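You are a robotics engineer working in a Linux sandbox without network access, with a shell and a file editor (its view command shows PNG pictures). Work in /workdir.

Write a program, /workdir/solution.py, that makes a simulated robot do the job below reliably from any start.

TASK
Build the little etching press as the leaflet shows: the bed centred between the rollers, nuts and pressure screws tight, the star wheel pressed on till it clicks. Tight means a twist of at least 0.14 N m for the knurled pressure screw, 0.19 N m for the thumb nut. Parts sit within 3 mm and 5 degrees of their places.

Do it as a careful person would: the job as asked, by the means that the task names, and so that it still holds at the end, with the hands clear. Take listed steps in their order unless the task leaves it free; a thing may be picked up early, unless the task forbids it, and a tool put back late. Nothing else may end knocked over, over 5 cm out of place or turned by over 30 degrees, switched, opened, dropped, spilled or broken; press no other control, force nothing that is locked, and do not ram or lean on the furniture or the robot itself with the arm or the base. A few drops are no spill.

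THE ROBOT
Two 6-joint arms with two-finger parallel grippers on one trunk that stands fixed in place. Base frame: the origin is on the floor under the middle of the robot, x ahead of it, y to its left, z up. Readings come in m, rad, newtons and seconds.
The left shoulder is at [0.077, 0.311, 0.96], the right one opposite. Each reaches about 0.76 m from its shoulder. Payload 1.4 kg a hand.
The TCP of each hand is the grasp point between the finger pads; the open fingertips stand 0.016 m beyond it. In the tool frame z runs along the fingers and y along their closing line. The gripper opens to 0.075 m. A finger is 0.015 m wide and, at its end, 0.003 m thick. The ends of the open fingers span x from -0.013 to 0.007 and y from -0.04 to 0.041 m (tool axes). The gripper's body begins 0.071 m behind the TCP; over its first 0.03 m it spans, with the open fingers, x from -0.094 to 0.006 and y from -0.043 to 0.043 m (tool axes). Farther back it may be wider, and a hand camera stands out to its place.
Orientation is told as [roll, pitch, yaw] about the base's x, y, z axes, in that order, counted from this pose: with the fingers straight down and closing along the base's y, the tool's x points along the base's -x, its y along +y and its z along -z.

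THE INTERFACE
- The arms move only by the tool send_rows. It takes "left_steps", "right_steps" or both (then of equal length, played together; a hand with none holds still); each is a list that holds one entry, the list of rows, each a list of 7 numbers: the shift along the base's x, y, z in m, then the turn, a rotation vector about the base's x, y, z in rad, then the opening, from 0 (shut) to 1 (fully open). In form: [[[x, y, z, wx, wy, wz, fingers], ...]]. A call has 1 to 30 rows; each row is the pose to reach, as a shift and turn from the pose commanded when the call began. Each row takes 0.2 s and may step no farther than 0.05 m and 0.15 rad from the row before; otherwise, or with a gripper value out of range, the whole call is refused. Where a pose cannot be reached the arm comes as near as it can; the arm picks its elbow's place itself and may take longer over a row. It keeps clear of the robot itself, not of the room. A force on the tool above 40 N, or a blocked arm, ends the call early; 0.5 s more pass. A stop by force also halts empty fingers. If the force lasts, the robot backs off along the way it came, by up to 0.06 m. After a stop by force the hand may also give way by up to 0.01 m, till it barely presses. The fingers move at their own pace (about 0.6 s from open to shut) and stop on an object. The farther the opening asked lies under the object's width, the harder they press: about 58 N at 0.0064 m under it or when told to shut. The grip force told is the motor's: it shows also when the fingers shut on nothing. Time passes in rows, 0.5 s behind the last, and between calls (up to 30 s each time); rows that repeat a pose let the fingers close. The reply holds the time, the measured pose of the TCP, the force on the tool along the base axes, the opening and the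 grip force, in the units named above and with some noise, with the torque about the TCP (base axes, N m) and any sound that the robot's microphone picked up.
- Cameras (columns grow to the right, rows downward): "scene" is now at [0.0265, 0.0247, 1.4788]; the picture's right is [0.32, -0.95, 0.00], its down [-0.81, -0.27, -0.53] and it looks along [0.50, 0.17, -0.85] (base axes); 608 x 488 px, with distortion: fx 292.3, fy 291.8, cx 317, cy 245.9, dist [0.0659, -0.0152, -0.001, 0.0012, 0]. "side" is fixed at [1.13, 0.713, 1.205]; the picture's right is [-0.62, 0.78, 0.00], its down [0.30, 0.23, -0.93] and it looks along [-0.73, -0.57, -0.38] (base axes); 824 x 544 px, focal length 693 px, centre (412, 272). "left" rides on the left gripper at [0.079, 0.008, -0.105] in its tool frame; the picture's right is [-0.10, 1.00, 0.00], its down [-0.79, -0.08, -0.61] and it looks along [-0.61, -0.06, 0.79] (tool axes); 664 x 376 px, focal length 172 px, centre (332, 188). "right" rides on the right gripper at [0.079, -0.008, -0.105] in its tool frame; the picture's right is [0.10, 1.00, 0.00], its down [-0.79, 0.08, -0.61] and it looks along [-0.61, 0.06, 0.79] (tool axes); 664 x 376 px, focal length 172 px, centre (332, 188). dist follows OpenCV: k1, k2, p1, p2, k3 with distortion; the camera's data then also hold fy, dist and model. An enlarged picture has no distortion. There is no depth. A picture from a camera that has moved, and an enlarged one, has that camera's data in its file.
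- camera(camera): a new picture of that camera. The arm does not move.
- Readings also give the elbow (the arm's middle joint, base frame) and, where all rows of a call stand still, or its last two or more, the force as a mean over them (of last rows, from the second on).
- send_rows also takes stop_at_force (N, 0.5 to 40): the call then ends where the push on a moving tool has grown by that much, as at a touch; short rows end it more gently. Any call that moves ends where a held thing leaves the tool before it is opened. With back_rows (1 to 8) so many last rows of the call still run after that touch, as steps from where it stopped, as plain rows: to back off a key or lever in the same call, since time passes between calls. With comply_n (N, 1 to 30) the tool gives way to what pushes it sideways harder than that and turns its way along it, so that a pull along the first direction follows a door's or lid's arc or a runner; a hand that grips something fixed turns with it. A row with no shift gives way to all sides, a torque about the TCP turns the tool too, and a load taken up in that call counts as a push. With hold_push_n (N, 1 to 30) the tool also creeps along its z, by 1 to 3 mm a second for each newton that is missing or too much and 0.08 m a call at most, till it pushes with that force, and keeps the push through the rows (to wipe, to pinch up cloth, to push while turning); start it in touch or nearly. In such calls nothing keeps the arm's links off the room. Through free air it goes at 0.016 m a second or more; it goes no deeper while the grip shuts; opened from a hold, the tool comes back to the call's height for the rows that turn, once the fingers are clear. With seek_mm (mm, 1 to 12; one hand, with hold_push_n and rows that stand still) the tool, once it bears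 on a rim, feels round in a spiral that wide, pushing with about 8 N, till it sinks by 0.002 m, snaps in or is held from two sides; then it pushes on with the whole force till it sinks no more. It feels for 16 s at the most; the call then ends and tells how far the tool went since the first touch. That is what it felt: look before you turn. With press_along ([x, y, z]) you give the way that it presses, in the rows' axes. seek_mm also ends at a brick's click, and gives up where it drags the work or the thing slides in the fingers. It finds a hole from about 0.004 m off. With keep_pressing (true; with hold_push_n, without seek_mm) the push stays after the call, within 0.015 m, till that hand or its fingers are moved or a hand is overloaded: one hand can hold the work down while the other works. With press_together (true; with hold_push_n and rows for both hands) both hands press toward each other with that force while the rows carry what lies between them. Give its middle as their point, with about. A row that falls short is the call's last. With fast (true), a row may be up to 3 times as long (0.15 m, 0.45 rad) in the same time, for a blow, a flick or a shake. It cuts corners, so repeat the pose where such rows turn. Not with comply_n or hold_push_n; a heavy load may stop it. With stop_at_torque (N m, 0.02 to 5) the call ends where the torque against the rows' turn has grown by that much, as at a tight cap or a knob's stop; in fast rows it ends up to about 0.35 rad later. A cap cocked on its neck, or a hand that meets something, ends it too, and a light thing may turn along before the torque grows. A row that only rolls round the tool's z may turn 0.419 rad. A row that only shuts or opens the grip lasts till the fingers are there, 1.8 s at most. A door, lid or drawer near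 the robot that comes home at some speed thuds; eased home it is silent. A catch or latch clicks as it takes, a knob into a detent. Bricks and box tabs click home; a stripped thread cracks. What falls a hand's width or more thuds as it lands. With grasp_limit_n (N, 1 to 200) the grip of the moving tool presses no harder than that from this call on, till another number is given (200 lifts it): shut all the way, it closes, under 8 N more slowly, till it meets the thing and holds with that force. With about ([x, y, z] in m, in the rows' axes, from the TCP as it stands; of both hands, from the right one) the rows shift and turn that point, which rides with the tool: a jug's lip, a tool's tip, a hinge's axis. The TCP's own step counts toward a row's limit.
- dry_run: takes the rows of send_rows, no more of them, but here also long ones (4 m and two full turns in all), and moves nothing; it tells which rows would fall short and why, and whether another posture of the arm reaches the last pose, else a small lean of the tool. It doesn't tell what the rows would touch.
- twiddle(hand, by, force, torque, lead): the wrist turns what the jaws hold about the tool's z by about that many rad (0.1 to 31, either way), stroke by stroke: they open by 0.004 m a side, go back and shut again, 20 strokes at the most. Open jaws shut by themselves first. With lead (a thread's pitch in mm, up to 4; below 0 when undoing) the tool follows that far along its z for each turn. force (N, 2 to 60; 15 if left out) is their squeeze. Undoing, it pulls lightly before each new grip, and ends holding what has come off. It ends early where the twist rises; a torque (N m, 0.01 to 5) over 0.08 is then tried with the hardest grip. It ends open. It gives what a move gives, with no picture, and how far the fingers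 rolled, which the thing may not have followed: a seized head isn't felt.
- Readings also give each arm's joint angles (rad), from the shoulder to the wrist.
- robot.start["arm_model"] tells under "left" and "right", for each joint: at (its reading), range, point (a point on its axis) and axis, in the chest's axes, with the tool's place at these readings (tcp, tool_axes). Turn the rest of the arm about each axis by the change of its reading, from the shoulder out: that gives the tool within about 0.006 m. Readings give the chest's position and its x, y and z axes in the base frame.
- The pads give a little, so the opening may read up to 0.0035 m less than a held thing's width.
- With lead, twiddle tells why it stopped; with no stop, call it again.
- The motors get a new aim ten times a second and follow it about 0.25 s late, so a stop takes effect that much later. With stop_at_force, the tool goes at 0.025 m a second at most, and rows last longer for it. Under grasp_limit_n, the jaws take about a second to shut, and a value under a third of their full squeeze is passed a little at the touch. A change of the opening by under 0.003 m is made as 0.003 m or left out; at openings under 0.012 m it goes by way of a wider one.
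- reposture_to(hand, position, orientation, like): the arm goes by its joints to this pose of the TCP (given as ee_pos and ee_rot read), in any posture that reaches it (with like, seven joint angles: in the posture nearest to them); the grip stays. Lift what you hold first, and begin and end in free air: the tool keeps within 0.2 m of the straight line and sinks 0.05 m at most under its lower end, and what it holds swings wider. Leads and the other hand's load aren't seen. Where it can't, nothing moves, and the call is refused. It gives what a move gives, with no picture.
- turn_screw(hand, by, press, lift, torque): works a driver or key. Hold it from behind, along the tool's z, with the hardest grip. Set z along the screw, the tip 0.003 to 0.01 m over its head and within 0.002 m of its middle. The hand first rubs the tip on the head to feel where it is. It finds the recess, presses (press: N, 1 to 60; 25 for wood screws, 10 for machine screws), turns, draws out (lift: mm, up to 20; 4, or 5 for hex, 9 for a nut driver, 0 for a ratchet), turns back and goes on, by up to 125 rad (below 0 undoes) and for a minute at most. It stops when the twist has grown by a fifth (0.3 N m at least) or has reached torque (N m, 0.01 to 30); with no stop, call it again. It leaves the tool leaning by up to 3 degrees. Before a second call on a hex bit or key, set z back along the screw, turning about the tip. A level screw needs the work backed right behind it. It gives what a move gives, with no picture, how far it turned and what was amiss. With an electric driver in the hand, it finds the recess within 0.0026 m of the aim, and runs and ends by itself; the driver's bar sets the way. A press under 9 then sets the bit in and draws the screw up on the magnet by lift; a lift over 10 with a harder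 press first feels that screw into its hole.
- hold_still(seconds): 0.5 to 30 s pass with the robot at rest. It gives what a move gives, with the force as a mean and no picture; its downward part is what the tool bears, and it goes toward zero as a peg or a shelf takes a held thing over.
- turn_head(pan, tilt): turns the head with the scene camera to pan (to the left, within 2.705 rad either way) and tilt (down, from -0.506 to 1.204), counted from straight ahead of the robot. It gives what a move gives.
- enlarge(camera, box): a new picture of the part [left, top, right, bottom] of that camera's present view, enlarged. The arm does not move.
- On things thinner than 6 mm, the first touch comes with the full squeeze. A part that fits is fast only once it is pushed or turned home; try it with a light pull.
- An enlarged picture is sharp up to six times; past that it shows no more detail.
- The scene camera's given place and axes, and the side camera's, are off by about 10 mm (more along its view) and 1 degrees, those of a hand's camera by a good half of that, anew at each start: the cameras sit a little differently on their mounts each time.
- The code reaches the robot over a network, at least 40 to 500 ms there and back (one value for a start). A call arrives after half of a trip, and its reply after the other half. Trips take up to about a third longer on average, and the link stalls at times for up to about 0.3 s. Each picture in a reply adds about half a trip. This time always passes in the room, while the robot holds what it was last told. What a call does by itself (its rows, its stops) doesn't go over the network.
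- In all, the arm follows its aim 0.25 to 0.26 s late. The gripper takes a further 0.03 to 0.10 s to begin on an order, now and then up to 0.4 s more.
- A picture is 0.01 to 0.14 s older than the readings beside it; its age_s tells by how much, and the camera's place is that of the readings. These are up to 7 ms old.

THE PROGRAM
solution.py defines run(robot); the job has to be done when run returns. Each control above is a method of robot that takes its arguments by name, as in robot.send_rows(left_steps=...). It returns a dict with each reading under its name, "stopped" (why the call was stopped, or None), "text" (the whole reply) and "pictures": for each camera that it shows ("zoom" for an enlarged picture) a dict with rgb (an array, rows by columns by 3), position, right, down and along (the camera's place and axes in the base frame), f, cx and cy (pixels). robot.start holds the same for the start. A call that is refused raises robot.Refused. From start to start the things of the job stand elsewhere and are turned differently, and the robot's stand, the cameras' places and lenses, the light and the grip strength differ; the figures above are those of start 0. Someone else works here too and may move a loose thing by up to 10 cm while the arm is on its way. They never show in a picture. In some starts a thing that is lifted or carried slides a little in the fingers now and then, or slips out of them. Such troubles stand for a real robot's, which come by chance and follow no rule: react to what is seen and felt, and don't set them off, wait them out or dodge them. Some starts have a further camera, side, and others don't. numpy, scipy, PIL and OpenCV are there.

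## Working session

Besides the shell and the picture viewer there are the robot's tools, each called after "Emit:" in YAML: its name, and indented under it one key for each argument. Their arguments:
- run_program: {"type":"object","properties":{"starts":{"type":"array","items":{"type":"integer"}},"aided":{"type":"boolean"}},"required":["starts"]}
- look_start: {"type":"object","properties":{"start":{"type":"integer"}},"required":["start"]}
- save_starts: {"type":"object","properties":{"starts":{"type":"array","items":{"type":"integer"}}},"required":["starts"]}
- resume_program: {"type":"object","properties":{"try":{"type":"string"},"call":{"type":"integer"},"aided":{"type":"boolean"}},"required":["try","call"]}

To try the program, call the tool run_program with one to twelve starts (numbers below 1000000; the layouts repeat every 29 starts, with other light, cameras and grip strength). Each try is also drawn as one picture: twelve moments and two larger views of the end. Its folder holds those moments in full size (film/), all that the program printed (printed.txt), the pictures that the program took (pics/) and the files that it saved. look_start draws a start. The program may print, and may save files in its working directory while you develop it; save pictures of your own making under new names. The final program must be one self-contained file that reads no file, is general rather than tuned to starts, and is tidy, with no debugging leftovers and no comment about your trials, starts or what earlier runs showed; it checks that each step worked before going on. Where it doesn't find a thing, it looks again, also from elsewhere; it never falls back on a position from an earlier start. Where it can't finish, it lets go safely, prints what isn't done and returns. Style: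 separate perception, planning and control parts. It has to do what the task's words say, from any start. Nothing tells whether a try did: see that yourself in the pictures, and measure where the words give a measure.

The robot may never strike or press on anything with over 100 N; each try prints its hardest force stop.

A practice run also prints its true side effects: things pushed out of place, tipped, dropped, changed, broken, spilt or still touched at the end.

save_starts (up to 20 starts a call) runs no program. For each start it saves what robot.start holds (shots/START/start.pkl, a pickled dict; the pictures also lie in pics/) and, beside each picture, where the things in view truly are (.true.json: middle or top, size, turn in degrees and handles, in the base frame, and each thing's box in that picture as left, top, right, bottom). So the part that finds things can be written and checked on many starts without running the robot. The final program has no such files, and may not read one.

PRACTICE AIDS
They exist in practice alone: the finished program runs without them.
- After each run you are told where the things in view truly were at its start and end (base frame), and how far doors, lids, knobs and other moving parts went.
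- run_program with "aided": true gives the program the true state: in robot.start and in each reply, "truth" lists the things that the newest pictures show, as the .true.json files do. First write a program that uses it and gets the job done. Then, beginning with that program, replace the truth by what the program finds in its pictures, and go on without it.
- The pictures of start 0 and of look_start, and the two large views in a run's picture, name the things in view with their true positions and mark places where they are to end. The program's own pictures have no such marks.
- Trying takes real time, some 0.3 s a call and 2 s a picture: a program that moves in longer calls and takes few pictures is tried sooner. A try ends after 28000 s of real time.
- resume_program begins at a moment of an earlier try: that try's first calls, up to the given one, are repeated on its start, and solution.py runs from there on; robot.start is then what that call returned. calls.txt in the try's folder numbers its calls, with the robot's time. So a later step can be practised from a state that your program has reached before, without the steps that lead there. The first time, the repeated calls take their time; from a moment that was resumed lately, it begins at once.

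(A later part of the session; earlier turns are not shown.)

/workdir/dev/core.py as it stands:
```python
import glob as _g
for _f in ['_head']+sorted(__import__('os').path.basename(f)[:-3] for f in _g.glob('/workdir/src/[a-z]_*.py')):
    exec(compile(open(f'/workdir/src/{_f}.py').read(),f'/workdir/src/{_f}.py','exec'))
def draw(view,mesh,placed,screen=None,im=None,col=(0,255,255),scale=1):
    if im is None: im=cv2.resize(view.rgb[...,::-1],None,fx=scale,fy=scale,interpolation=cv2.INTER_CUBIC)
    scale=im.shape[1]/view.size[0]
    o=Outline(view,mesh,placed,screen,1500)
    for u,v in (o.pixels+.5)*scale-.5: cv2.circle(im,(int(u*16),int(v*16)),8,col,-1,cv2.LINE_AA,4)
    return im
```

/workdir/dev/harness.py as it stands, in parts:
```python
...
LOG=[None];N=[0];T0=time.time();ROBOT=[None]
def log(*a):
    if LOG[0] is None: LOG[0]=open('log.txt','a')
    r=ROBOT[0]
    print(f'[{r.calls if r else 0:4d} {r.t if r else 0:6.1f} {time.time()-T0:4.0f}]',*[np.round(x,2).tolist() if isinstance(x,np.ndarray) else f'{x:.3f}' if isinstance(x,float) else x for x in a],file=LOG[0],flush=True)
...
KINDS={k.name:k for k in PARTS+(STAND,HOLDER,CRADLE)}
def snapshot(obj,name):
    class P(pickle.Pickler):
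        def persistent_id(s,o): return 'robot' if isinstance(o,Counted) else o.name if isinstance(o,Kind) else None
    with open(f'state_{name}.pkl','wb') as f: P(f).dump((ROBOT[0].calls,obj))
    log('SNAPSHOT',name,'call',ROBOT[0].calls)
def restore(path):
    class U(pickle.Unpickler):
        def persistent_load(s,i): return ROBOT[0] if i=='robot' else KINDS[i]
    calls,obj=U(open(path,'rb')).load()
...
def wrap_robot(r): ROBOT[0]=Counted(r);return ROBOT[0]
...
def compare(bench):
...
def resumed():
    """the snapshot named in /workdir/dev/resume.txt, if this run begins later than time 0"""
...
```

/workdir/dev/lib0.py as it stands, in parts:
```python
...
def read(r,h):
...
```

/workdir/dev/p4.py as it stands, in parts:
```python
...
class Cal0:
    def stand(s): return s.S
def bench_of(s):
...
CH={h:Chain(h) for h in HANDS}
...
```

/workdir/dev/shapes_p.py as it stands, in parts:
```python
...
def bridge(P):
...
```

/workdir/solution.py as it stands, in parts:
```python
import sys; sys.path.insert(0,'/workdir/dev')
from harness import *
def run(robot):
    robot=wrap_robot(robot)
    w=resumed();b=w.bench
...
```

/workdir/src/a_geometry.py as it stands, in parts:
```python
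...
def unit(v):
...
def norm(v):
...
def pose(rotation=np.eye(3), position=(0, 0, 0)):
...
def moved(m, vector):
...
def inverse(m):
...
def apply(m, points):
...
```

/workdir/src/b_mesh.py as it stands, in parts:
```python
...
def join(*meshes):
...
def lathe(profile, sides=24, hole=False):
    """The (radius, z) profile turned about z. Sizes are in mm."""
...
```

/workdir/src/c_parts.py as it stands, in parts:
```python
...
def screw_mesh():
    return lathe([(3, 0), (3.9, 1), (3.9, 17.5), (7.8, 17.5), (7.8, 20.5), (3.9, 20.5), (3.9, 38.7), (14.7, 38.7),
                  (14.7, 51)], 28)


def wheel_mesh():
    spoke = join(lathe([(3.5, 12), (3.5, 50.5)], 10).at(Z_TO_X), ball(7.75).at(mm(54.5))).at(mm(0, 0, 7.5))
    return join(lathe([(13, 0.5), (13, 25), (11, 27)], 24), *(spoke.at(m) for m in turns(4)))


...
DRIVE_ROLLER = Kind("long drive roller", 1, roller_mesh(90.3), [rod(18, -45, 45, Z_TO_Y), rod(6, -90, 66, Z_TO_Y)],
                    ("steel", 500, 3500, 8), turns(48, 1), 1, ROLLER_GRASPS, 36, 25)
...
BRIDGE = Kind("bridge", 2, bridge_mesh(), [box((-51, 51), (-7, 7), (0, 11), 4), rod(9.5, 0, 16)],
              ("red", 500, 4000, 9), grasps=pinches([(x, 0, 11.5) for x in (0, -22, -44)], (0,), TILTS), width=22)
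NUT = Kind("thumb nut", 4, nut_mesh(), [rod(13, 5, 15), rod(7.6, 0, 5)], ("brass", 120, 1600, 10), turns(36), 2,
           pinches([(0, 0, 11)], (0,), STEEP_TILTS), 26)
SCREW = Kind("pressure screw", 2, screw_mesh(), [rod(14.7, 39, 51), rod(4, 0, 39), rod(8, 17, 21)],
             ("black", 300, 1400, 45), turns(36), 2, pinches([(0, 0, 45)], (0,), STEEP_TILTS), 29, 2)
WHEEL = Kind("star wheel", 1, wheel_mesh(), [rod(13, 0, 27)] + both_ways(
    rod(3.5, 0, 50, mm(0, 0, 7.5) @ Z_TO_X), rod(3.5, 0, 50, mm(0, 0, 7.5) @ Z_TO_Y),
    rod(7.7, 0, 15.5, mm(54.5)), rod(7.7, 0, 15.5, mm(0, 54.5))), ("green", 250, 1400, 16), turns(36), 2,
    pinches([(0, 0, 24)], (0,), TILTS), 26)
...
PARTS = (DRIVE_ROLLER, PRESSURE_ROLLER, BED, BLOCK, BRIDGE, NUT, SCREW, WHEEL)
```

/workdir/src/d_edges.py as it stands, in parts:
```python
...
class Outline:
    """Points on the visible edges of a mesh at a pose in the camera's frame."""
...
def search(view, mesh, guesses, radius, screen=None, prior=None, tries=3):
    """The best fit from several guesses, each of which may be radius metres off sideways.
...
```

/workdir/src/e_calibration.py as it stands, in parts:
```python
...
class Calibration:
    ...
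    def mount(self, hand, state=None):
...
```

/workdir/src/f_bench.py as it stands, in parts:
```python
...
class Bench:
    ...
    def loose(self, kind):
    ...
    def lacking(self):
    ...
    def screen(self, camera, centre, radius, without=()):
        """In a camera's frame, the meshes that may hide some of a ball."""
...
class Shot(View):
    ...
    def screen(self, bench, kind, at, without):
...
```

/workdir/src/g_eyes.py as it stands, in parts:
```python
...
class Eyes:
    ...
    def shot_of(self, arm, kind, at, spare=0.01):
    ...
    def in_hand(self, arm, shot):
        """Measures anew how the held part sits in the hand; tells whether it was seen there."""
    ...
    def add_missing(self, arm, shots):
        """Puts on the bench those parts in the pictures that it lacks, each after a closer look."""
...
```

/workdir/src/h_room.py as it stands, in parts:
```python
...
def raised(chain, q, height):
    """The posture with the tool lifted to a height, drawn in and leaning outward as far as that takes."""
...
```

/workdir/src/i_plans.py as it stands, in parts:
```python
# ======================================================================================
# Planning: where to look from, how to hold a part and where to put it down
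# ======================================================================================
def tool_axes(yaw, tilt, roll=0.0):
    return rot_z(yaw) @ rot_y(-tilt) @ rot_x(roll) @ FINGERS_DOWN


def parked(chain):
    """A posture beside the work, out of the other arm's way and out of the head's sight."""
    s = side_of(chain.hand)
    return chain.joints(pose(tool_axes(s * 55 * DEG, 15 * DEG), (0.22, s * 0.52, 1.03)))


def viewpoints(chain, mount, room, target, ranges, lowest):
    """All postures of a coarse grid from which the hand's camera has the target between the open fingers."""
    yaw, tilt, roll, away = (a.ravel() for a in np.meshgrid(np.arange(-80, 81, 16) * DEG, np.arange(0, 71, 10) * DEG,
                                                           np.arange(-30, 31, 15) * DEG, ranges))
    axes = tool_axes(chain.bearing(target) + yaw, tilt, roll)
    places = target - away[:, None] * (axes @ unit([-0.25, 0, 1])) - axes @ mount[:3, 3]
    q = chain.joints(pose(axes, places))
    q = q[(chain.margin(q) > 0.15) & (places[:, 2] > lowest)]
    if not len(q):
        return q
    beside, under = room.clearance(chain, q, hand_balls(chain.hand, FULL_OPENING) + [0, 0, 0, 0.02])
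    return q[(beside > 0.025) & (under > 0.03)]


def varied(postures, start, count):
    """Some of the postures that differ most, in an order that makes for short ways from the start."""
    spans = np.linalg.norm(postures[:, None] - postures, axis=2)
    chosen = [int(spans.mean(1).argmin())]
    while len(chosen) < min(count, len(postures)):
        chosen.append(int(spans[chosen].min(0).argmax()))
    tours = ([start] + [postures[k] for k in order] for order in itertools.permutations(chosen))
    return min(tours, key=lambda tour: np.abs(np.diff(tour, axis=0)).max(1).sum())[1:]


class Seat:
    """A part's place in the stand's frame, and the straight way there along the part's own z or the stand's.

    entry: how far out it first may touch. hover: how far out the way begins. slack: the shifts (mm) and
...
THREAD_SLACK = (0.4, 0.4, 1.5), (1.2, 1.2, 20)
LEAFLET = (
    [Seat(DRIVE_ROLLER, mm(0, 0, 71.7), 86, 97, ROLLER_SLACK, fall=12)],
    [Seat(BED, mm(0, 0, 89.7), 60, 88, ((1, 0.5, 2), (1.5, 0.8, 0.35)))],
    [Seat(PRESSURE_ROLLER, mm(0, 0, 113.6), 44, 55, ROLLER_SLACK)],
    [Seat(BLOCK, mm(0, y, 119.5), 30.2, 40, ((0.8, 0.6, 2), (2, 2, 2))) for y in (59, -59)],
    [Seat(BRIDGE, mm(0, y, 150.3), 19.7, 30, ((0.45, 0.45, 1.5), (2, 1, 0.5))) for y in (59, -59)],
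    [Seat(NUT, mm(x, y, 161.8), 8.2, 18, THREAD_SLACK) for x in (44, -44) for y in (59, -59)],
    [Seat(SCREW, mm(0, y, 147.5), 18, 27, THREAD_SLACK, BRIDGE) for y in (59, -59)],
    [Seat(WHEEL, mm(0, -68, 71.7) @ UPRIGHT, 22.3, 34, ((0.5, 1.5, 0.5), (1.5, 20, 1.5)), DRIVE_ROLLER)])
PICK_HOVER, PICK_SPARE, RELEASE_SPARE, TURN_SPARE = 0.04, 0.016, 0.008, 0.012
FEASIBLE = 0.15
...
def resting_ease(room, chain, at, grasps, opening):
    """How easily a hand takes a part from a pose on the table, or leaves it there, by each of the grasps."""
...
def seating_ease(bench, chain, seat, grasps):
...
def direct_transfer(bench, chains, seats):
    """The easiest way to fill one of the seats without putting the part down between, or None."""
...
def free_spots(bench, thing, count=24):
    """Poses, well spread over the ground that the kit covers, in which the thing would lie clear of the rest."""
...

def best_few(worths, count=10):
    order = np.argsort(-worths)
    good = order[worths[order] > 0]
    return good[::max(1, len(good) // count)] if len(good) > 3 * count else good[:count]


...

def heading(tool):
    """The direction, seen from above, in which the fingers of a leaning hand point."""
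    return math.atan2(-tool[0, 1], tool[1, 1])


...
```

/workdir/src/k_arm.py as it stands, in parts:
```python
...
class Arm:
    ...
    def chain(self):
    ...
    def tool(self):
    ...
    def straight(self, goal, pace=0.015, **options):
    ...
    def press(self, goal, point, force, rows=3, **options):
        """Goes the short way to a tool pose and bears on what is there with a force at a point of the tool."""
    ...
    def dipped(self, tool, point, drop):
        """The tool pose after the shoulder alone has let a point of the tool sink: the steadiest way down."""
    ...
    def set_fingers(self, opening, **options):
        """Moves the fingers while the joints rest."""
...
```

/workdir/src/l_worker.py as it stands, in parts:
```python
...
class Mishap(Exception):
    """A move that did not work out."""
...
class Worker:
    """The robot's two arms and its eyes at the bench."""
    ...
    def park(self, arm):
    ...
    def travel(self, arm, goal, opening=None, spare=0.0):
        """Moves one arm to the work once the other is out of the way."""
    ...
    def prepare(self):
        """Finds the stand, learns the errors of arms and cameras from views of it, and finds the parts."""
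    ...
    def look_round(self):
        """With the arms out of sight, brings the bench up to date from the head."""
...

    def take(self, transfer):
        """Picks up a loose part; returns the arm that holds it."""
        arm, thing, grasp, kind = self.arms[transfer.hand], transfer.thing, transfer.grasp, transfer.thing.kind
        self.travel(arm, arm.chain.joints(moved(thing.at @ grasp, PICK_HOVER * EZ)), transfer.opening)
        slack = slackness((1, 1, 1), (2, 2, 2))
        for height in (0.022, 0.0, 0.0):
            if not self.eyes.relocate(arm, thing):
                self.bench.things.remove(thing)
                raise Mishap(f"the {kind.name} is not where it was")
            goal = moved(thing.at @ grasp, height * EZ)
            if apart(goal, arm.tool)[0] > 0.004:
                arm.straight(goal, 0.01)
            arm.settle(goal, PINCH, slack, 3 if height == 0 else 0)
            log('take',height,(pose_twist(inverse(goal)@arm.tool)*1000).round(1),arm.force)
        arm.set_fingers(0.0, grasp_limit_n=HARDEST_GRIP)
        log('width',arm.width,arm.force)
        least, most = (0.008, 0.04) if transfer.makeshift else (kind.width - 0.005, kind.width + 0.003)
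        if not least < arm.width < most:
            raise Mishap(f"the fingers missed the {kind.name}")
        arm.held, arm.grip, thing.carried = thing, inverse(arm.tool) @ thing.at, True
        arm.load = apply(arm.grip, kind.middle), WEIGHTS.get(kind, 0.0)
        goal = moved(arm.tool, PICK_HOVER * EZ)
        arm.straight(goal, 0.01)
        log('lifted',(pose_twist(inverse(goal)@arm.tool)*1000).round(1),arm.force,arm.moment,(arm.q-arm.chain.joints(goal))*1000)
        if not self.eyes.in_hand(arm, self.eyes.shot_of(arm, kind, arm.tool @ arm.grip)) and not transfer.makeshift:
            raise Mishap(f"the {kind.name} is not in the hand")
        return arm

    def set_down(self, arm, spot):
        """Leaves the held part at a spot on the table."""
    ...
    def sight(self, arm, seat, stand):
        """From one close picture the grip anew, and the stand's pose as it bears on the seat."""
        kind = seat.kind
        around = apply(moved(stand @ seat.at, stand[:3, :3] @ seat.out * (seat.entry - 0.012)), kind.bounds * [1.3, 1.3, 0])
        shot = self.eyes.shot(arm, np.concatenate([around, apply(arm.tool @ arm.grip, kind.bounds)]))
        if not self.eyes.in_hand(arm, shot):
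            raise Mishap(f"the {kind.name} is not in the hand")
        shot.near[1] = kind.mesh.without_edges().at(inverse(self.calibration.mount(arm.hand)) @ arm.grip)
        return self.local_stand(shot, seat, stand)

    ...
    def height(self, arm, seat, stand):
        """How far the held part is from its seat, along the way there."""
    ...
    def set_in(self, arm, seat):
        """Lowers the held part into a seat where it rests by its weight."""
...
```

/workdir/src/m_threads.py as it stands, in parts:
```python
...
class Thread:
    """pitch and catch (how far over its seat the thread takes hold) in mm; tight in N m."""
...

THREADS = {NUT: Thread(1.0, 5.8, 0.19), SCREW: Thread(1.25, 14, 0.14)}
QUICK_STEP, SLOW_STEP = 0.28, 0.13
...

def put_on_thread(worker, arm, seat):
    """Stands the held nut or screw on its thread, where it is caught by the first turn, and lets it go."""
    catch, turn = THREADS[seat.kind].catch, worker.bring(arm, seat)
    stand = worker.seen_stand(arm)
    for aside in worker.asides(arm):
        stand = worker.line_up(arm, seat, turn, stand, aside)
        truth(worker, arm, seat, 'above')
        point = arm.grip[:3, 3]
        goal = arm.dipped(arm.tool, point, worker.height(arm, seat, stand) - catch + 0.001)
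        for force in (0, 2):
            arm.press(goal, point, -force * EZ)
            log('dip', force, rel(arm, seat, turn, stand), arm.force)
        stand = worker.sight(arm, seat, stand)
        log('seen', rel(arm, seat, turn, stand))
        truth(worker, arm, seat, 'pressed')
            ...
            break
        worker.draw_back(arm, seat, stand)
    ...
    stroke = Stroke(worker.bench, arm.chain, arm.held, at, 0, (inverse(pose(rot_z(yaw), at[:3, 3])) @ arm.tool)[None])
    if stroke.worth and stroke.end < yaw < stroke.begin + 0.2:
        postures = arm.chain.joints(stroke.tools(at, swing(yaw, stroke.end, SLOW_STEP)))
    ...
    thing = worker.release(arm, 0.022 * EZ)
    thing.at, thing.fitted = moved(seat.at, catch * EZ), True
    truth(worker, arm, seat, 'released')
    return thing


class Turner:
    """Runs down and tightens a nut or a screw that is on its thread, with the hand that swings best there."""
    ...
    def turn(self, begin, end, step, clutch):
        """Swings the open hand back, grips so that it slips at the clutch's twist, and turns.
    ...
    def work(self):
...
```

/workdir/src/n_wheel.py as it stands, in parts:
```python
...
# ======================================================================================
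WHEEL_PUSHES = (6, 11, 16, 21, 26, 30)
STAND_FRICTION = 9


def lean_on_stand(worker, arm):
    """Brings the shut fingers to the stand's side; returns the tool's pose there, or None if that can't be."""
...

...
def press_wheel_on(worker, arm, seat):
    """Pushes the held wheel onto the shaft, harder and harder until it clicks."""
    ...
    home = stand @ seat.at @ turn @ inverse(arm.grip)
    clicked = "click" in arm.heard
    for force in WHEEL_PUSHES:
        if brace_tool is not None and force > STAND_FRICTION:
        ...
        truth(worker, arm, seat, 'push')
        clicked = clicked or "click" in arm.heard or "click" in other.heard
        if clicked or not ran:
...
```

View /workdir/dev/v/a.png

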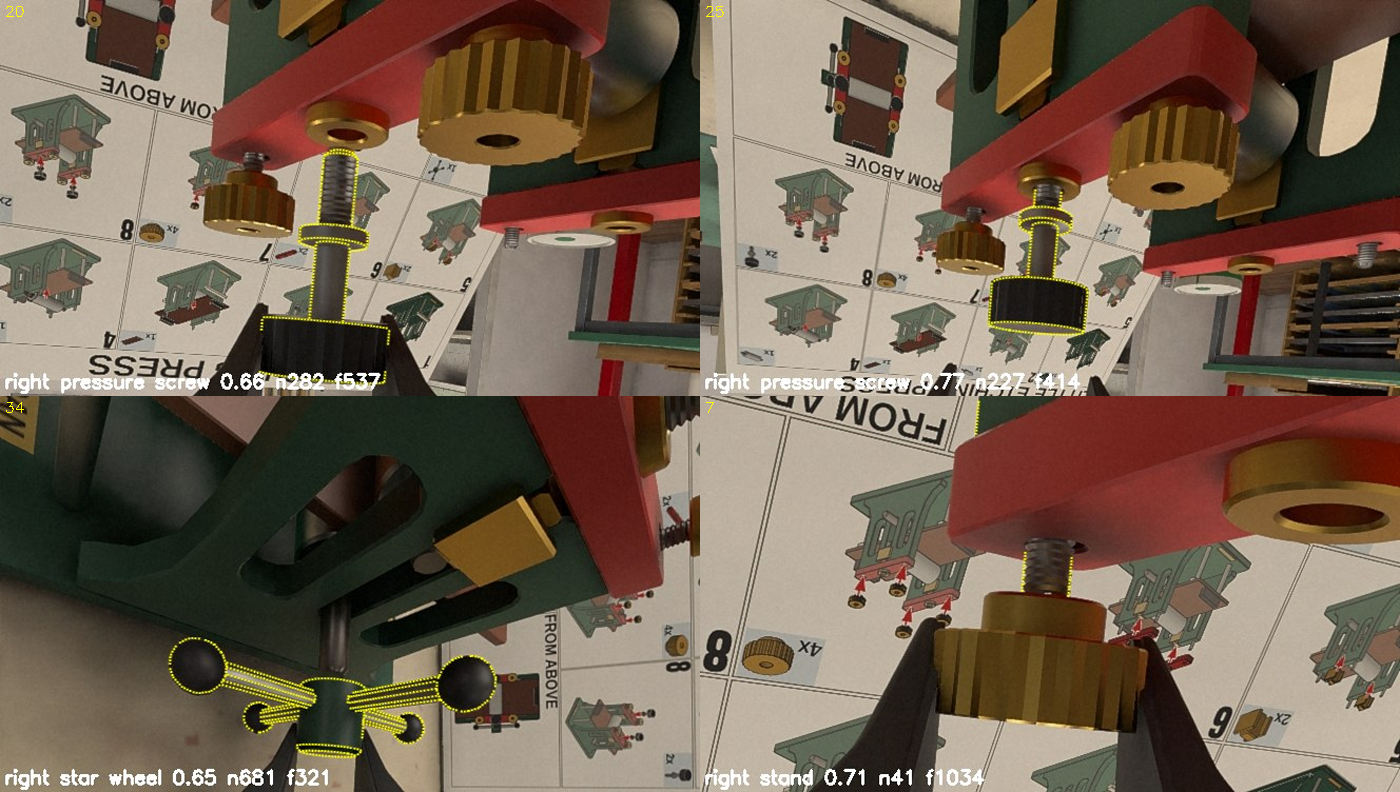

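```bash
cd /workdir && python - <<'E'
p='src/c_parts.py';s=open(p).read()
s=s.replace("(3.9, 38.7), (14.7, 38.7),\n                  (14.7, 51)], 28)","(3.9, 38.7), (14.5, 38.7),\n                  (14.5, 50.8)], 28)")
s=s.replace("lathe([(3.5, 12), (3.5, 50.5)], 10)","lathe([(3.5, 12), (3.5, 50.5)], 12)")
open(p,'w').write(s)
p='src/i_plans.py';s=open(p).read()
s=s.replace("""    [Seat(NUT, mm(x, y, 161.8), 8.2, 18, THREAD_SLACK) for x in (44, -44) for y in (59, -59)],
    [Seat(SCREW, mm(0, y, 147.5), 18, 27, THREAD_SLACK, BRIDGE) for y in (59, -59)],
    [Seat(WHEEL, mm(0, -68, 71.7) @ UPRIGHT, 22.3, 34, ((0.5, 1.5, 0.5), (1.5, 20, 1.5)), DRIVE_ROLLER)])""",
"""    [Seat(NUT, mm(44, y, 161.8), 9, 18, THREAD_SLACK) for y in (59, -59)],
    [Seat(NUT, mm(-44, y, 161.8), 9, 18, THREAD_SLACK) for y in (59, -59)],
    [LEFT_SCREW],
    [RIGHT_SCREW],
    [Seat(WHEEL, mm(0, -70, 71.7) @ UPRIGHT, 20.3, 32, ((0.5, 1.5, 0.5), (1.5, 20, 1.5)), DRIVE_ROLLER)])""")
s=s.replace("LEAFLET = (\n","LEFT_SCREW, RIGHT_SCREW = (Seat(SCREW, mm(0, y, 148.3), 17.7, 27, THREAD_SLACK, BRIDGE) for y in (59, -59))\nLEAFLET = (\n")
open(p,'w').write(s)
p='src/m_threads.py';s=open(p).read()
s=s.replace("Thread(1.0, 5.8, 0.19), SCREW: Thread(1.25, 14, 0.14)","Thread(1.0, 6.5, 0.19), SCREW: Thread(1.25, 6.7, 0.14)")
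s=s.replace("def put_on_thread(worker, arm, seat):","def put_on_thread(worker, arm, seat, for_good=True):")
s=s.replace('''"""Stands the held nut or screw on its thread, where it is caught by the first turn, and lets it go."""''','''"""Stands the held nut or screw on its thread and lets it go; for good, it first gets a part of a turn."""''')
s=s.replace("""        goal = arm.dipped(arm.tool, point, worker.height(arm, seat, stand) - catch + 0.001)
        for force in (0, 2):
            arm.press(goal, point, -force * EZ)
            log('dip', force, rel(arm, seat, turn, stand), arm.force)
""","""        goal = arm.dipped(arm.tool, point, worker.height(arm, seat, stand) - seat.entry + 0.004)
        for force in (0, 1.5, 3):
            if worker.height(arm, seat, stand) > max(catch + 0.0005, seat.entry - 0.003):
                arm.press(goal, point, -force * EZ)
                log('dip', force, rel(arm, seat, turn, stand), arm.force)
        if catch + 0.003 < worker.height(arm, seat, stand) < seat.entry - 0.002:
            arm.press(moved(stand @ seat.at @ turn @ inverse(arm.grip), catch * EZ), point, -1.5 * EZ)
            log('down', rel(arm, seat, turn, stand), arm.force)
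""")
s=s.replace("    if stroke.worth and stroke.end <","    if for_good and stroke.worth and stroke.end <")
s=s.replace("    thing.at, thing.fitted = moved(seat.at, catch * EZ), True\n","    thing.at, thing.fitted = moved(seat.at if for_good else stand @ seat.at, catch * EZ), for_good\n")
open(p,'w').write(s)
p='src/n_wheel.py';s=open(p).read()
s=s.replace("WHEEL_PUSHES = (6, 11, 16, 21, 26, 30)\nSTAND_FRICTION = 9\n","WHEEL_PUSHES = (6, 12, 18, 24, 29, 34, 38, 42)\nSTAND_FRICTION = 9\n")
s=s.replace('''    clicked = "click" in arm.heard\n''','''    clicked = clicks(arm)\n''').replace('''"click" in arm.heard or "click" in other.heard''','''clicks(arm) or clicks(other)''')
s=s.replace('''def lean_on_stand''','''def clicks(arm):
    return "click" in arm.heard or "snap" in arm.heard


def lean_on_stand''',1)
open(p,'w').write(s)
p='src/l_worker.py';s=open(p).read()
s=s.replace("""        around = apply(moved(stand @ seat.at, stand[:3, :3] @ seat.out * (seat.entry - 0.012)), kind.bounds * [1.3, 1.3, 0])
""","""        reach = np.maximum(np.abs(kind.bounds) * 1.3, 0.026) * np.sign(kind.bounds - kind.middle) * [1, 1, 0]
        around = apply(moved(stand @ seat.at, stand[:3, :3] @ seat.out * (seat.entry - 0.026)), reach)
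""")
open(p,'w').write(s)
E
cd dev; cat > vis.py <<'E'
from p4 import *
class V(View):
    def __init__(s): s.f=1000;s.centre=np.array([2000.,2000]);s.size=np.array([4000,4000])
eye=np.array([.035,.01,1.475]);v=V()
for s in range(29):
    b=bench_of(s);out=[]
    for t in b.things:
        if t.kind not in PARTS: continue
        z=unit(t.at[:3,3]-eye);x=unit(np.cross(z,EZ));cam=pose(np.c_[x,np.cross(z,x),z],eye)
        m=b.screen(cam,apply(t.at,t.kind.middle),t.kind.radius,[t]);p=inverse(cam)@t.at
        r=len(Outline(v,t.kind.mesh,p,join(*m) if m else None))/len(Outline(v,t.kind.mesh,p))
        if r<.8: out.append(f'{t.kind.name} {r:.2f} rel {(apply(inverse(b.stand),t.at[:3,3])*1000).round()[:2]}')
    if out: print(s,out)
E
python vis.py
```

```text
5 ['bridge 0.41 rel [144.  47.]']
18 ['bridge 0.68 rel [187.  99.]']
22 ['bearing block 0.58 rel [153. -15.]']
```

```bash
cd /workdir && python - <<'E'
p='src/l_worker.py';s=open(p).read()
s=s.replace('''    def take(self, transfer):''','''    def search(self):
        """Looks with the hands' cameras for the parts that are lacking, first behind the stand."""
        bench = self.bench
        targets = [apply(bench.stand, point) for point in ((0.17, 0, 0), (0.1, 0.14, 0), (0.1, -0.14, 0))]
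        targets += [(x, y, bench.table) for x, y in ((0.55, -0.3), (0.55, 0.35), (0.33, -0.1), (0.33, 0.2))]
        for target, arm in itertools.product(np.array(targets), self.arms.values()):
            if not bench.lacking():
                break
            q = lookout(bench, arm.chain, self.calibration.mount(arm.hand), target)
            if q is not None and not arm.held:
                self.travel(arm, q, FULL_OPENING, 0.01)
                shot = self.eyes.shot(arm, target + np.array(list(itertools.product((-0.12, 0.12), (-0.12, 0.12), [0]))))
                self.eyes.add_missing(arm, [shot])

    def recover(self):
        """After a mishap: lets go of what is not truly held, draws the hands away and looks again."""
        for arm in self.arms.values():
            if arm.held and not self.eyes.in_hand(arm, self.eyes.shot_of(arm, arm.held.kind, arm.tool @ arm.grip)):
                self.bench.things.remove(arm.held)
                arm.held, arm.load = None, (np.zeros(3), 0.0)
            if arm.tool[2, 3] < self.bench.table + 0.25:
                arm.set_fingers(0.0 if arm.held else max(arm.width + RELEASE_SPARE, 0.03))
                arm.straight(arm.chain.tool(raised(arm.chain, arm.q, arm.tool[2, 3] + 0.03)), 0.01, free=False)
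        self.look_round()

    def take(self, transfer):''')
open(p,'w').write(s)
p='src/i_plans.py';s=open(p).read()
s=s.replace('''def varied(''','''def lookout(bench, chain, mount, target):
    """A posture from which the hand's camera has a steep and free view of a point on the table, or None."""
    q = viewpoints(chain, mount, bench.room(), target, (0.22, 0.28, 0.35), bench.table + 0.08)
    if not len(q):
        return None
    sights = (chain.tool(q) @ mount)[:, :3, 3] - target
    free = bench.room().gap(target + sights[:, None] * np.linspace(0.1, 0.8, 20)[:, None], 0.0)
    worth = sights[:, 2] / np.linalg.norm(sights, axis=1) + 15 * free
    return q[worth.argmax()] if free[worth.argmax()] > 0 else None


def varied(''')
s=s.replace('''def heading(''','''def relay_transfer(bench, chains, seats):
    """For the left screw, which only the left hand can reach: the right hand stands it in the right bridge."""
    return direct_transfer(bench, chains, [RIGHT_SCREW]) if seats == [LEFT_SCREW] else None


def heading(''')
open(p,'w').write(s)
open('src/o_job.py','w').write('''# ======================================================================================
# The job: the leaflet, step by step
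# ======================================================================================
TRIES_A_STEP = 8


class Builder:
    """Fills the leaflet's seats in their order, and looks again after whatever goes amiss."""

    def __init__(self, robot):
        self.worker = Worker(robot)
        self.bench = self.worker.bench
        self.seated, self.done = {}, []

    def holder(self):
        return next((arm for arm in self.worker.arms.values() if arm.held), None)

    def put_aside(self, arm):
        spot = aside_spot(self.bench, arm.chain, arm.held, inverse(arm.grip), arm.width)
        if spot is None:
            raise Mishap(f"there is no room to put the {arm.held.kind.name} down")
        self.worker.set_down(arm, spot)

    def fetch(self, seats):
        """Takes a part for one of the seats in hand, moving it first if need be; returns the arm and the seat."""
        worker, bench, kind = self.worker, self.bench, seats[0].kind
        arm = self.holder()
        if arm:
            eases = [seating_ease(bench, arm.chain, seat, kind.alike @ inverse(arm.grip)).max() for seat in seats]
            if arm.held.kind is kind and max(eases) > FEASIBLE:
                return arm, seats[int(np.argmax(eases))]
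            self.put_aside(arm)
        if kind in bench.lacking():
            worker.search()
        if not bench.loose(kind):
            raise Mishap(f"no {kind.name} is in sight")
        for _ in range(3):
            plans = (direct_transfer, relay_transfer if kind is SCREW else staging_transfer)
            transfer = next(filter(None, (plan(bench, worker.chains, seats) for plan in plans)), None)
            if transfer is None:
                break
            log('TRANSFER', kind.name, transfer.hand, transfer.worth, 'makeshift' * transfer.makeshift, None if transfer.spot is None else transfer.spot[:2, 3], 'tilt', math.acos(-transfer.grasp[2, 2]) / DEG)
            arm = worker.take(transfer)
            if transfer.seat in seats:
                return arm, transfer.seat
            if transfer.seat:
                put_on_thread(worker, arm, transfer.seat, for_good=False)
            else:
                worker.set_down(arm, transfer.spot)
        raise Mishap(f"no hand can bring a {kind.name} to its place")

    def advance(self, seats):
        """Fills one of the seats, or finishes the one that was begun."""
        worker, kind = self.worker, seats[0].kind
        seat = next((s for s in seats if self.seated.get(s) in self.bench.things and self.seated[s].fitted), None)
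        if seat is None:
            arm, seat = self.fetch(seats)
            self.seated[seat] = arm.held
            if kind in THREADS:
                put_on_thread(worker, arm, seat)
            elif kind is WHEEL:
                press_wheel_on(worker, arm, seat)
            else:
                worker.set_in(arm, seat)
        if kind in THREADS:
            Turner(worker, self.seated[seat], seat).work()
        self.done.append(seat)
        log('DONE', kind.name, seat.at[:2, 3] * 1000)

    def persist(self, action):
        """Does something, and again after a new look at the bench if it goes amiss."""
        for tried in range(TRIES_A_STEP):
            try:
                if tried:
                    self.worker.recover()
                return action()
            except Mishap as mishap:
                log('MISHAP', mishap)
                log(snapshot(self, 'mishap'))
                print(f"trouble: {mishap}")
        raise Mishap("too many tries")

    def open_seats(self, seats):
        return [seat for seat in seats if seat not in self.done]

    def build(self):
        if not self.bench.things:
            self.worker.prepare()
            log(compare(self.bench))
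        for seats in LEAFLET:
            while self.open_seats(seats):
                log(snapshot(self, str(len(self.done))))
                self.persist(lambda: self.advance(self.open_seats(seats)))

    def withdraw(self):
        """Leaves the hands empty and clear of the work."""
        if self.holder():
            self.put_aside(self.holder())
        for arm in self.worker.arms.values():
            self.worker.park(arm)


def run(robot):
    builder = Builder(robot)
    for action in (builder.build, builder.withdraw):
        try:
            action()
        except Mishap as mishap:
            print(f"stopped: {mishap}")
    left = [seat.kind.name for seats in LEAFLET for seat in builder.open_seats(seats)]
    print("not done: " + ", ".join(left) if left else "the press is built")
''')
p='src/i_plans.py';s=open(p).read()
s=s.replace('''def best_few(''','''def aside_spot(bench, chain, thing, grasp, width):
    """The spot at which a hand most easily leaves what it holds, or None."""
    spots, room = free_spots(bench, thing), bench.room()
    eases = [resting_ease(room, chain, spot, thing.kind.alike @ grasp, width + RELEASE_SPARE).max() for spot in spots]
    return spots[int(np.argmax(eases))] if max(eases, default=0) > 0 else None


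def best_few(''')
open(p,'w').write(s)
p='dev/harness.py';s=open(p).read()
s=s.replace("o.name if isinstance(o,Kind) else None","o.name if isinstance(o,Kind) else 'seat%d'%SEATS.index(o) if isinstance(o,Seat) else None")
s=s.replace("ROBOT[0] if i=='robot' else KINDS[i]","ROBOT[0] if i=='robot' else SEATS[int(i[4:])] if i.startswith('seat') else KINDS[i]")
s=s.replace("def snapshot(obj,name):","SEATS=[s for g in LEAFLET for s in g]\ndef snapshot(obj,name):\n    if name=='mishap': name+=str(ROBOT[0].calls)")
s=s.replace("def log(*a):\n","def log(*a):\n    if a==(None,): return\n")
s+='''
core.snapshot=snapshot;core.compare=compare
def main(robot):
    robot=wrap_robot(robot);old=resumed()
    if old is not None: core.Builder=lambda r:old;core.Builder.__qualname__='B';_B=type(old)
    if old is not None:
        core.Builder=_B
        def init(s,r): s.__dict__.update(old.__dict__)
        _B.__init__=init
    try: core.run(robot)
    except Exception:
        import traceback;log(traceback.format_exc());raise
'''
s=s.replace("    if old is not None: core.Builder=lambda r:old;core.Builder.__qualname__='B';_B=type(old)\n","").replace("        core.Builder=_B\n","").replace("_B.__init__=init","core.Builder.__init__=init")
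open(p,'w').write(s)
open('solution.py','w').write('''import sys; sys.path.insert(0,'/workdir/dev')
import harness
def run(robot): harness.main(robot)
''')
E
cd dev; python -c "
from p4 import *
import time
for s in (5,18,22):
    b=bench_of(s);t=apply(b.stand,(0.17,0,0))
    for h in HANDS:
        m=pose(np.array([[-.1,1,0],[-.79,-.08,-.61],[-.61,-.06,.79]]).T,(.079,.008,-.105))
        t0=time.time();q=lookout(b,CH[h],m,t);print(s,h,None if q is None else ((CH[h].tool(q)@m)[:3,3]-t).round(2),time.time()-t0)
"; cat /tmp/p4a.txt | tail -1
cat > lg.sh <<'E'
#!/bin/bash
# lg.sh RUN START regex : compact log lines
d=$(ls -d /workdir/runs/$(printf %03d $1)_start$2* | head -1)
sed 's/^\[ *\([0-9]*\) *\([0-9]*\)[.0-9]* *[0-9]*\]/\1 \2s/' $d/log.txt | grep -E "${3:-.}" | cut -c1-${4:-170}
E
chmod +x lg.sh
```

```text
5 left [-0.16  0.26  0.17] 0.038832902908325195
5 right [-0.13 -0.28  0.17] 0.013715028762817383
18 left [-0.16  0.26  0.17] 0.03939652442932129
18 right [-0.12 -0.28  0.17] 0.015290021896362305
22 left [-0.14  0.24  0.21] 0.04463601112365723
22 right None 0.022263526916503906
28 roller l 1.29 (0.34,0.30) 7s | bridge l* 0.64 (0.52,0.28) 2s
```

Emit:
run_program:
  starts: [0,1,3,8,13,17]
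  aided: true

```text
start 0: the program ran to its end; ended at 776 s after 502 calls; force stops 0; side effects: none; picture: runs/030_start0/film.png
truly, at the start (base frame, m): press stand middle [0.424, 0.134, 0.825], turned 95.0 degrees; long drive roller middle [0.345, 0.425, 0.765], turned 6.0 degrees; short pressure roller middle [0.422, 0.432, 0.765], turned 167.0 degrees; press bed middle [0.495, 0.295, 0.751], turned -90.0 degrees; bearing block middle [0.317, -0.131, 0.754], turned -45.0 degrees; bridge middle [0.649, 0.407, 0.748], turned -15.0 degrees; bearing block middle [0.497, -0.239, 0.754], turned -16.0 degrees; bridge middle [0.523, 0.562, 0.748], turned 83.0 degrees; knurled pressure screw middle [0.611, -0.204, 0.768], turned -98.0 degrees; thumb nut middle [0.388, -0.128, 0.747], turned -110.0 degrees; thumb nut middle [0.37, -0.072, 0.747], turned -68.0 degrees; knurled pressure screw middle [0.603, -0.263, 0.768], turned -98.0 degrees; thumb nut middle [0.426, -0.184, 0.747], turned -81.0 degrees; thumb nut middle [0.439, -0.259, 0.747], turned -118.0 degrees; star wheel middle [0.511, -0.046, 0.754], turned -39.0 degrees; roller cradle middle [0.384, 0.435, 0.747], turned -94.0 degrees
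truly, at the end (base frame, m): 
trouble: the long drive roller does not go in
trouble: the stand is not where it was
trouble: the stand is not where it was
trouble: the stand is not where it was
trouble: the stand is not where it was
trouble: the stand is not where it was
trouble: the stand is not where it was
trouble: the stand is not where it was
trouble: the stand is not where it was
stopped: too many tries
not done: thumb nut, thumb nut, thumb nut, thumb nut, pressure screw, pressure screw, star wheel

start 1: the program ran to its end; ended at 4027 s after 2401 calls; force stops 0; side effects: mp wheel is still touched; picture: runs/030_start1/film.png
truly, at the start (base frame, m): press stand middle [0.525, 0.059, 0.825], turned -91.0 degrees; long drive roller middle [0.382, 0.363, 0.765], turned -11.0 degrees; short pressure roller middle [0.457, 0.347, 0.765], turned 150.0 degrees; press bed middle [0.486, 0.197, 0.751], turned -90.0 degrees; bearing block middle [0.328, -0.046, 0.754], turned 11.0 degrees; bridge middle [0.586, 0.511, 0.748], turned 154.0 degrees; bearing block middle [0.329, -0.405, 0.754], turned 56.0 degrees; bridge middle [0.615, 0.369, 0.748], turned -118.0 degrees; knurled pressure screw middle [0.578, -0.316, 0.768], turned -75.0 degrees; thumb nut middle [0.453, -0.193, 0.747], turned -99.0 degrees; thumb nut middle [0.355, -0.234, 0.747], turned -109.0 degrees; knurled pressure screw middle [0.593, -0.374, 0.768], turned -75.0 degrees; thumb nut middle [0.449, -0.27, 0.747], turned -60.0 degrees; thumb nut middle [0.517, -0.387, 0.747], turned 121.0 degrees; star wheel middle [0.57, -0.184, 0.754], turned -63.0 degrees; roller cradle middle [0.422, 0.361, 0.747], turned -111.0 degrees
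truly, at the end (base frame, m): press stand middle [0.513, 0.049, 0.825], turned -99.0 degrees; long drive roller middle [0.511, 0.038, 0.812], turned -9.0 degrees; short pressure roller middle [0.513, 0.05, 0.854], turned -9.0 degrees; press bed middle [0.515, 0.05, 0.841], turned -99.0 degrees; bearing block middle [0.522, 0.107, 0.874], turned 81.0 degrees; bridge middle [0.503, -0.01, 0.898], turned 81.0 degrees; bearing block middle [0.504, -0.009, 0.874], turned 81.0 degrees; bridge middle [0.522, 0.108, 0.898], turned -99.0 degrees; knurled pressure screw middle [0.503, -0.01, 0.914], turned -55.0 degrees; thumb nut middle [0.547, -0.016, 0.909], turned -125.0 degrees; thumb nut middle [0.566, 0.1, 0.909], turned -88.0 degrees; knurled pressure screw middle [0.522, 0.108, 0.914], turned -68.0 degrees; thumb nut middle [0.479, 0.114, 0.909], turned -93.0 degrees; thumb nut middle [0.46, -0.003, 0.909], turned 113.0 degrees; star wheel middle [0.269, -0.533, 1.021], turned -142.0 degrees; roller cradle middle [0.421, 0.361, 0.747], turned -111.0 degrees
trouble: the stand is not where it was
trouble: the thumb nut does not get tight
trouble: the pressure screw does not get tight
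trouble: the pressure screw does not get tight
trouble: the pressure screw does not get tight
trouble: the pressure screw does not get tight
trouble: the pressure screw does not get tight
trouble: the pressure screw does not get tight
trouble: the star wheel does not find the shaft
trouble: the stand is not in sight
trouble: the stand is not in sight
trouble: the stand is not in sight
trouble: the stand is not in sight
trouble: the stand is not in sight
trouble: the stand is not in sight
trouble: the stand is not in sight
stopped: too many tries
stopped: there is no room to put the star wheel down
not done: star wheel

start 3: the program ran to its end; ended at 176 s after 153 calls; force stops 0; side effects: none; picture: runs/030_start3/film.png
truly, at the start (base frame, m): press stand middle [0.565, 0.089, 0.825], turned 79.0 degrees; long drive roller middle [0.343, 0.442, 0.765], turned -6.0 degrees; short pressure roller middle [0.42, 0.433, 0.765], turned 155.0 degrees; press bed middle [0.48, 0.281, 0.751], turned -99.0 degrees; bearing block middle [0.371, 0.142, 0.754], turned -155.0 degrees; bridge middle [0.541, 0.412, 0.748], turned 116.0 degrees; bearing block middle [0.684, -0.164, 0.754], turned 66.0 degrees; bridge middle [0.69, 0.28, 0.748], turned -136.0 degrees; knurled pressure screw middle [0.601, -0.246, 0.768], turned -58.0 degrees; thumb nut middle [0.341, -0.133, 0.747], turned -110.0 degrees; thumb nut middle [0.322, -0.19, 0.747], turned -122.0 degrees; knurled pressure screw middle [0.633, -0.297, 0.768], turned -58.0 degrees; thumb nut middle [0.35, -0.244, 0.747], turned -53.0 degrees; thumb nut middle [0.432, -0.265, 0.747], turned -86.0 degrees; star wheel middle [0.475, -0.106, 0.754], turned -78.0 degrees; roller cradle middle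 [0.383, 0.443, 0.747], turned -106.0 degrees
truly, at the end (base frame, m): press stand middle [0.565, 0.089, 0.825], turned 79.0 degrees; long drive roller middle [0.343, 0.442, 0.765], turned -6.0 degrees; short pressure roller middle [0.42, 0.433, 0.765], turned 155.0 degrees; press bed middle [0.48, 0.281, 0.751], turned -99.0 degrees; bearing block middle [0.371, 0.142, 0.754], turned -155.0 degrees; bridge middle [0.541, 0.412, 0.748], turned 116.0 degrees; bearing block middle [0.684, -0.164, 0.754], turned 66.0 degrees; bridge middle [0.69, 0.28, 0.748], turned -136.0 degrees; knurled pressure screw middle [0.601, -0.246, 0.768], turned -58.0 degrees; thumb nut middle [0.341, -0.133, 0.747], turned -110.0 degrees; thumb nut middle [0.322, -0.19, 0.747], turned -122.0 degrees; knurled pressure screw middle [0.633, -0.297, 0.768], turned -58.0 degrees; thumb nut middle [0.35, -0.244, 0.747], turned -53.0 degrees; thumb nut middle [0.432, -0.265, 0.747], turned -86.0 degrees; star wheel middle [0.475, -0.106, 0.754], turned -78.0 degrees; roller cradle middle [0.383, 0.443, 0.747], turned -106.0 degrees
trouble: the long drive roller is not where it was
trouble: the long drive roller is not where it was
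trouble: the long drive roller is not where it was
trouble: the long drive roller is not where it was
trouble: the long drive roller is not where it was
trouble: the long drive roller is not where it was
trouble: the long drive roller is not where it was
trouble: the long drive roller is not where it was
stopped: too many tries
not done: long drive roller, bed, short pressure roller, bearing block, bearing block, bridge, bridge, thumb nut, thumb nut, thumb nut, thumb nut, pressure screw, pressure screw, star wheel

start 8: the program ran to its end; ended at 1326 s after 788 calls; force stops 0; side effects: none; picture: runs/030_start8/film.png
truly, at the start (base frame, m): press stand middle [0.5, -0.031, 0.825], turned -92.0 degrees; long drive roller middle [0.375, 0.349, 0.765], turned -20.0 degrees; short pressure roller middle [0.446, 0.322, 0.765], turned 141.0 degrees; press bed middle [0.447, 0.137, 0.751], turned -97.0 degrees; bearing block middle [0.337, 0.014, 0.754], turned 77.0 degrees; bridge middle [0.564, 0.447, 0.748], turned -25.0 degrees; bearing block middle [0.328, -0.225, 0.754], turned -1.0 degrees; bridge middle [0.632, 0.16, 0.748], turned -154.0 degrees; knurled pressure screw middle [0.548, -0.365, 0.768], turned -77.0 degrees; thumb nut middle [0.391, -0.338, 0.747], turned 110.0 degrees; thumb nut middle [0.441, -0.328, 0.747], turned -96.0 degrees; knurled pressure screw middle [0.562, -0.423, 0.768], turned -77.0 degrees; thumb nut middle [0.448, -0.448, 0.747], turned -58.0 degrees; thumb nut middle [0.355, -0.395, 0.747], turned -98.0 degrees; star wheel middle [0.491, -0.204, 0.754], turned -46.0 degrees; roller cradle middle [0.413, 0.341, 0.747], turned -120.0 degrees
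truly, at the end (base frame, m): press stand middle [0.498, -0.027, 0.825], turned -90.0 degrees; long drive roller middle [0.499, -0.04, 0.812], turned 0.0 degrees; short pressure roller middle [0.498, -0.026, 0.854], turned 0.0 degrees; press bed middle [0.497, -0.028, 0.841], turned -89.0 degrees; bearing block middle [0.498, 0.032, 0.874], turned 91.0 degrees; bridge middle [0.498, 0.033, 0.898], turned -90.0 degrees; bearing block middle [0.499, -0.086, 0.874], turned -90.0 degrees; bridge middle [0.498, -0.086, 0.898], turned -90.0 degrees; knurled pressure screw middle [0.548, -0.365, 0.768], turned -77.0 degrees; thumb nut middle [0.391, -0.338, 0.747], turned 110.0 degrees; thumb nut middle [0.542, 0.032, 0.911], turned 36.0 degrees; knurled pressure screw middle [0.562, -0.423, 0.768], turned -77.0 degrees; thumb nut middle [0.534, -0.001, 0.843], turned -38.0 degrees; thumb nut middle [0.543, -0.086, 0.909], turned -118.0 degrees; star wheel middle [0.491, -0.204, 0.754], turned -46.0 degrees; roller cradle middle [0.413, 0.34, 0.747], turned -120.0 degrees
trouble: the bridge is not where it was
trouble: the thumb nut is not on its thread
trouble: the stand is not where it was
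trouble: the stand is not where it was
trouble: the stand is not in sight
trouble: the stand is not in sight
trouble: the stand is not in sight
trouble: the stand is not in sight
trouble: the stand is not in sight
stopped: too many tries
not done: thumb nut, thumb nut, thumb nut, pressure screw, pressure screw, star wheel

start 13: the program ran to its end; ended at 869 s after 708 calls; force stops 0; side effects: mp bridge0 is still touched; picture: runs/030_start13/film.png
truly, at the start (base frame, m): press stand middle [0.619, 0.142, 0.825], turned -96.0 degrees; long drive roller middle [0.427, 0.456, 0.765], turned 48.0 degrees; short pressure roller middle [0.48, 0.511, 0.765], turned -152.0 degrees; press bed middle [0.492, 0.306, 0.751], turned -95.0 degrees; bearing block middle [0.419, 0.088, 0.754], turned 30.0 degrees; bridge middle [0.682, 0.534, 0.748], turned 78.0 degrees; bearing block middle [0.35, 0.111, 0.754], turned -119.0 degrees; bridge middle [0.703, 0.327, 0.748], turned -2.0 degrees; knurled pressure screw middle [0.67, -0.199, 0.768], turned -58.0 degrees; thumb nut middle [0.427, -0.046, 0.747], turned -72.0 degrees; thumb nut middle [0.379, -0.169, 0.747], turned -10.0 degrees; knurled pressure screw middle [0.701, -0.25, 0.768], turned -58.0 degrees; thumb nut middle [0.47, -0.279, 0.747], turned -107.0 degrees; thumb nut middle [0.391, -0.218, 0.747], turned -80.0 degrees; star wheel middle [0.552, -0.042, 0.754], turned -41.0 degrees; roller cradle middle [0.45, 0.488, 0.747], turned -53.0 degrees
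truly, at the end (base frame, m): press stand middle [0.619, 0.142, 0.825], turned -96.0 degrees; long drive roller middle [0.618, 0.131, 0.812], turned -6.0 degrees; short pressure roller middle [0.619, 0.141, 0.854], turned -6.0 degrees; press bed middle [0.617, 0.144, 0.841], turned -96.0 degrees; bearing block middle [0.625, 0.201, 0.874], turned 84.0 degrees; bridge middle [0.632, 0.196, 0.933], turned 81.0 degrees; bearing block middle [0.613, 0.083, 0.874], turned -96.0 degrees; bridge middle [0.703, 0.327, 0.748], turned -2.0 degrees; knurled pressure screw middle [0.67, -0.199, 0.768], turned -58.0 degrees; thumb nut middle [0.427, -0.046, 0.747], turned -72.0 degrees; thumb nut middle [0.379, -0.169, 0.747], turned -10.0 degrees; knurled pressure screw middle [0.701, -0.25, 0.768], turned -58.0 degrees; thumb nut middle [0.47, -0.279, 0.747], turned -107.0 degrees; thumb nut middle [0.391, -0.218, 0.747], turned -80.0 degrees; star wheel middle [0.552, -0.042, 0.754], turned -41.0 degrees; leaflet middle [0.873, 0.101, 0.873], turned -94.0 degrees
trouble: the bridge is not where it was
trouble: the bridge is not where it was
trouble: the bridge does not go in
trouble: the bridge does not go in
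trouble: the bridge does not go in
trouble: the bridge does not go in
trouble: the bridge does not go in
trouble: the stand is not where it was
stopped: too many tries
stopped: there is no room to put the bridge down
not done: bridge, bridge, thumb nut, thumb nut, thumb nut, thumb nut, pressure screw, pressure screw, star wheel

start 17: the program ran to its end; ended at 1329 s after 988 calls; force stops 0; side effects: mp bridge0 is still touched; picture: runs/030_start17/film.png
truly, at the start (base frame, m): press stand middle [0.584, -0.02, 0.825], turned -97.0 degrees; long drive roller middle [0.49, 0.316, 0.765], turned 9.0 degrees; short pressure roller middle [0.566, 0.326, 0.765], turned 169.0 degrees; press bed middle [0.527, 0.159, 0.751], turned -94.0 degrees; bearing block middle [0.423, -0.099, 0.754], turned 33.0 degrees; bridge middle [0.735, 0.446, 0.748], turned 25.0 degrees; bearing block middle [0.489, -0.197, 0.754], turned 125.0 degrees; bridge middle [0.786, 0.306, 0.748], turned 77.0 degrees; knurled pressure screw middle [0.696, -0.372, 0.768], turned -96.0 degrees; thumb nut middle [0.462, -0.327, 0.747], turned -117.0 degrees; thumb nut middle [0.513, -0.299, 0.747], turned -98.0 degrees; knurled pressure screw middle [0.689, -0.431, 0.768], turned -96.0 degrees; thumb nut middle [0.561, -0.423, 0.747], turned -96.0 degrees; thumb nut middle [0.414, -0.354, 0.747], turned -103.0 degrees; star wheel middle [0.664, -0.239, 0.754], turned -39.0 degrees; roller cradle middle [0.528, 0.327, 0.747], turned -91.0 degrees
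truly, at the end (base frame, m): press stand middle [0.584, -0.02, 0.825], turned -97.0 degrees; long drive roller middle [0.582, -0.03, 0.812], turned -7.0 degrees; short pressure roller middle [0.584, -0.019, 0.854], turned -7.0 degrees; press bed middle [0.579, -0.018, 0.841], turned -98.0 degrees; bearing block middle [0.591, 0.039, 0.874], turned 83.0 degrees; bridge middle [0.602, 0.033, 0.929], turned 82.0 degrees; bearing block middle [0.576, -0.079, 0.874], turned 82.0 degrees; bridge middle [0.786, 0.306, 0.748], turned 77.0 degrees; knurled pressure screw middle [0.696, -0.372, 0.768], turned -96.0 degrees; thumb nut middle [0.462, -0.327, 0.747], turned -117.0 degrees; thumb nut middle [0.513, -0.299, 0.747], turned -98.0 degrees; knurled pressure screw middle [0.689, -0.431, 0.768], turned -96.0 degrees; thumb nut middle [0.561, -0.423, 0.747], turned -96.0 degrees; thumb nut middle [0.414, -0.354, 0.747], turned -103.0 degrees; star wheel middle [0.664, -0.239, 0.754], turned -39.0 degrees; leaflet middle [0.875, 0.018, 0.873], turned -92.0 degrees
trouble: the bearing block is not where it was
trouble: the bridge does not go in
trouble: the bridge does not go in
trouble: the bridge does not go in
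trouble: the bridge does not go in
trouble: the bridge does not go in
trouble: the bridge does not go in
trouble: the bridge does not go in
trouble: the bridge does not go in
stopped: too many tries
stopped: there is no room to put the bridge down
not done: bridge, bridge, thumb nut, thumb nut, thumb nut, thumb nut, pressure screw, pressure screw, star wheel
```

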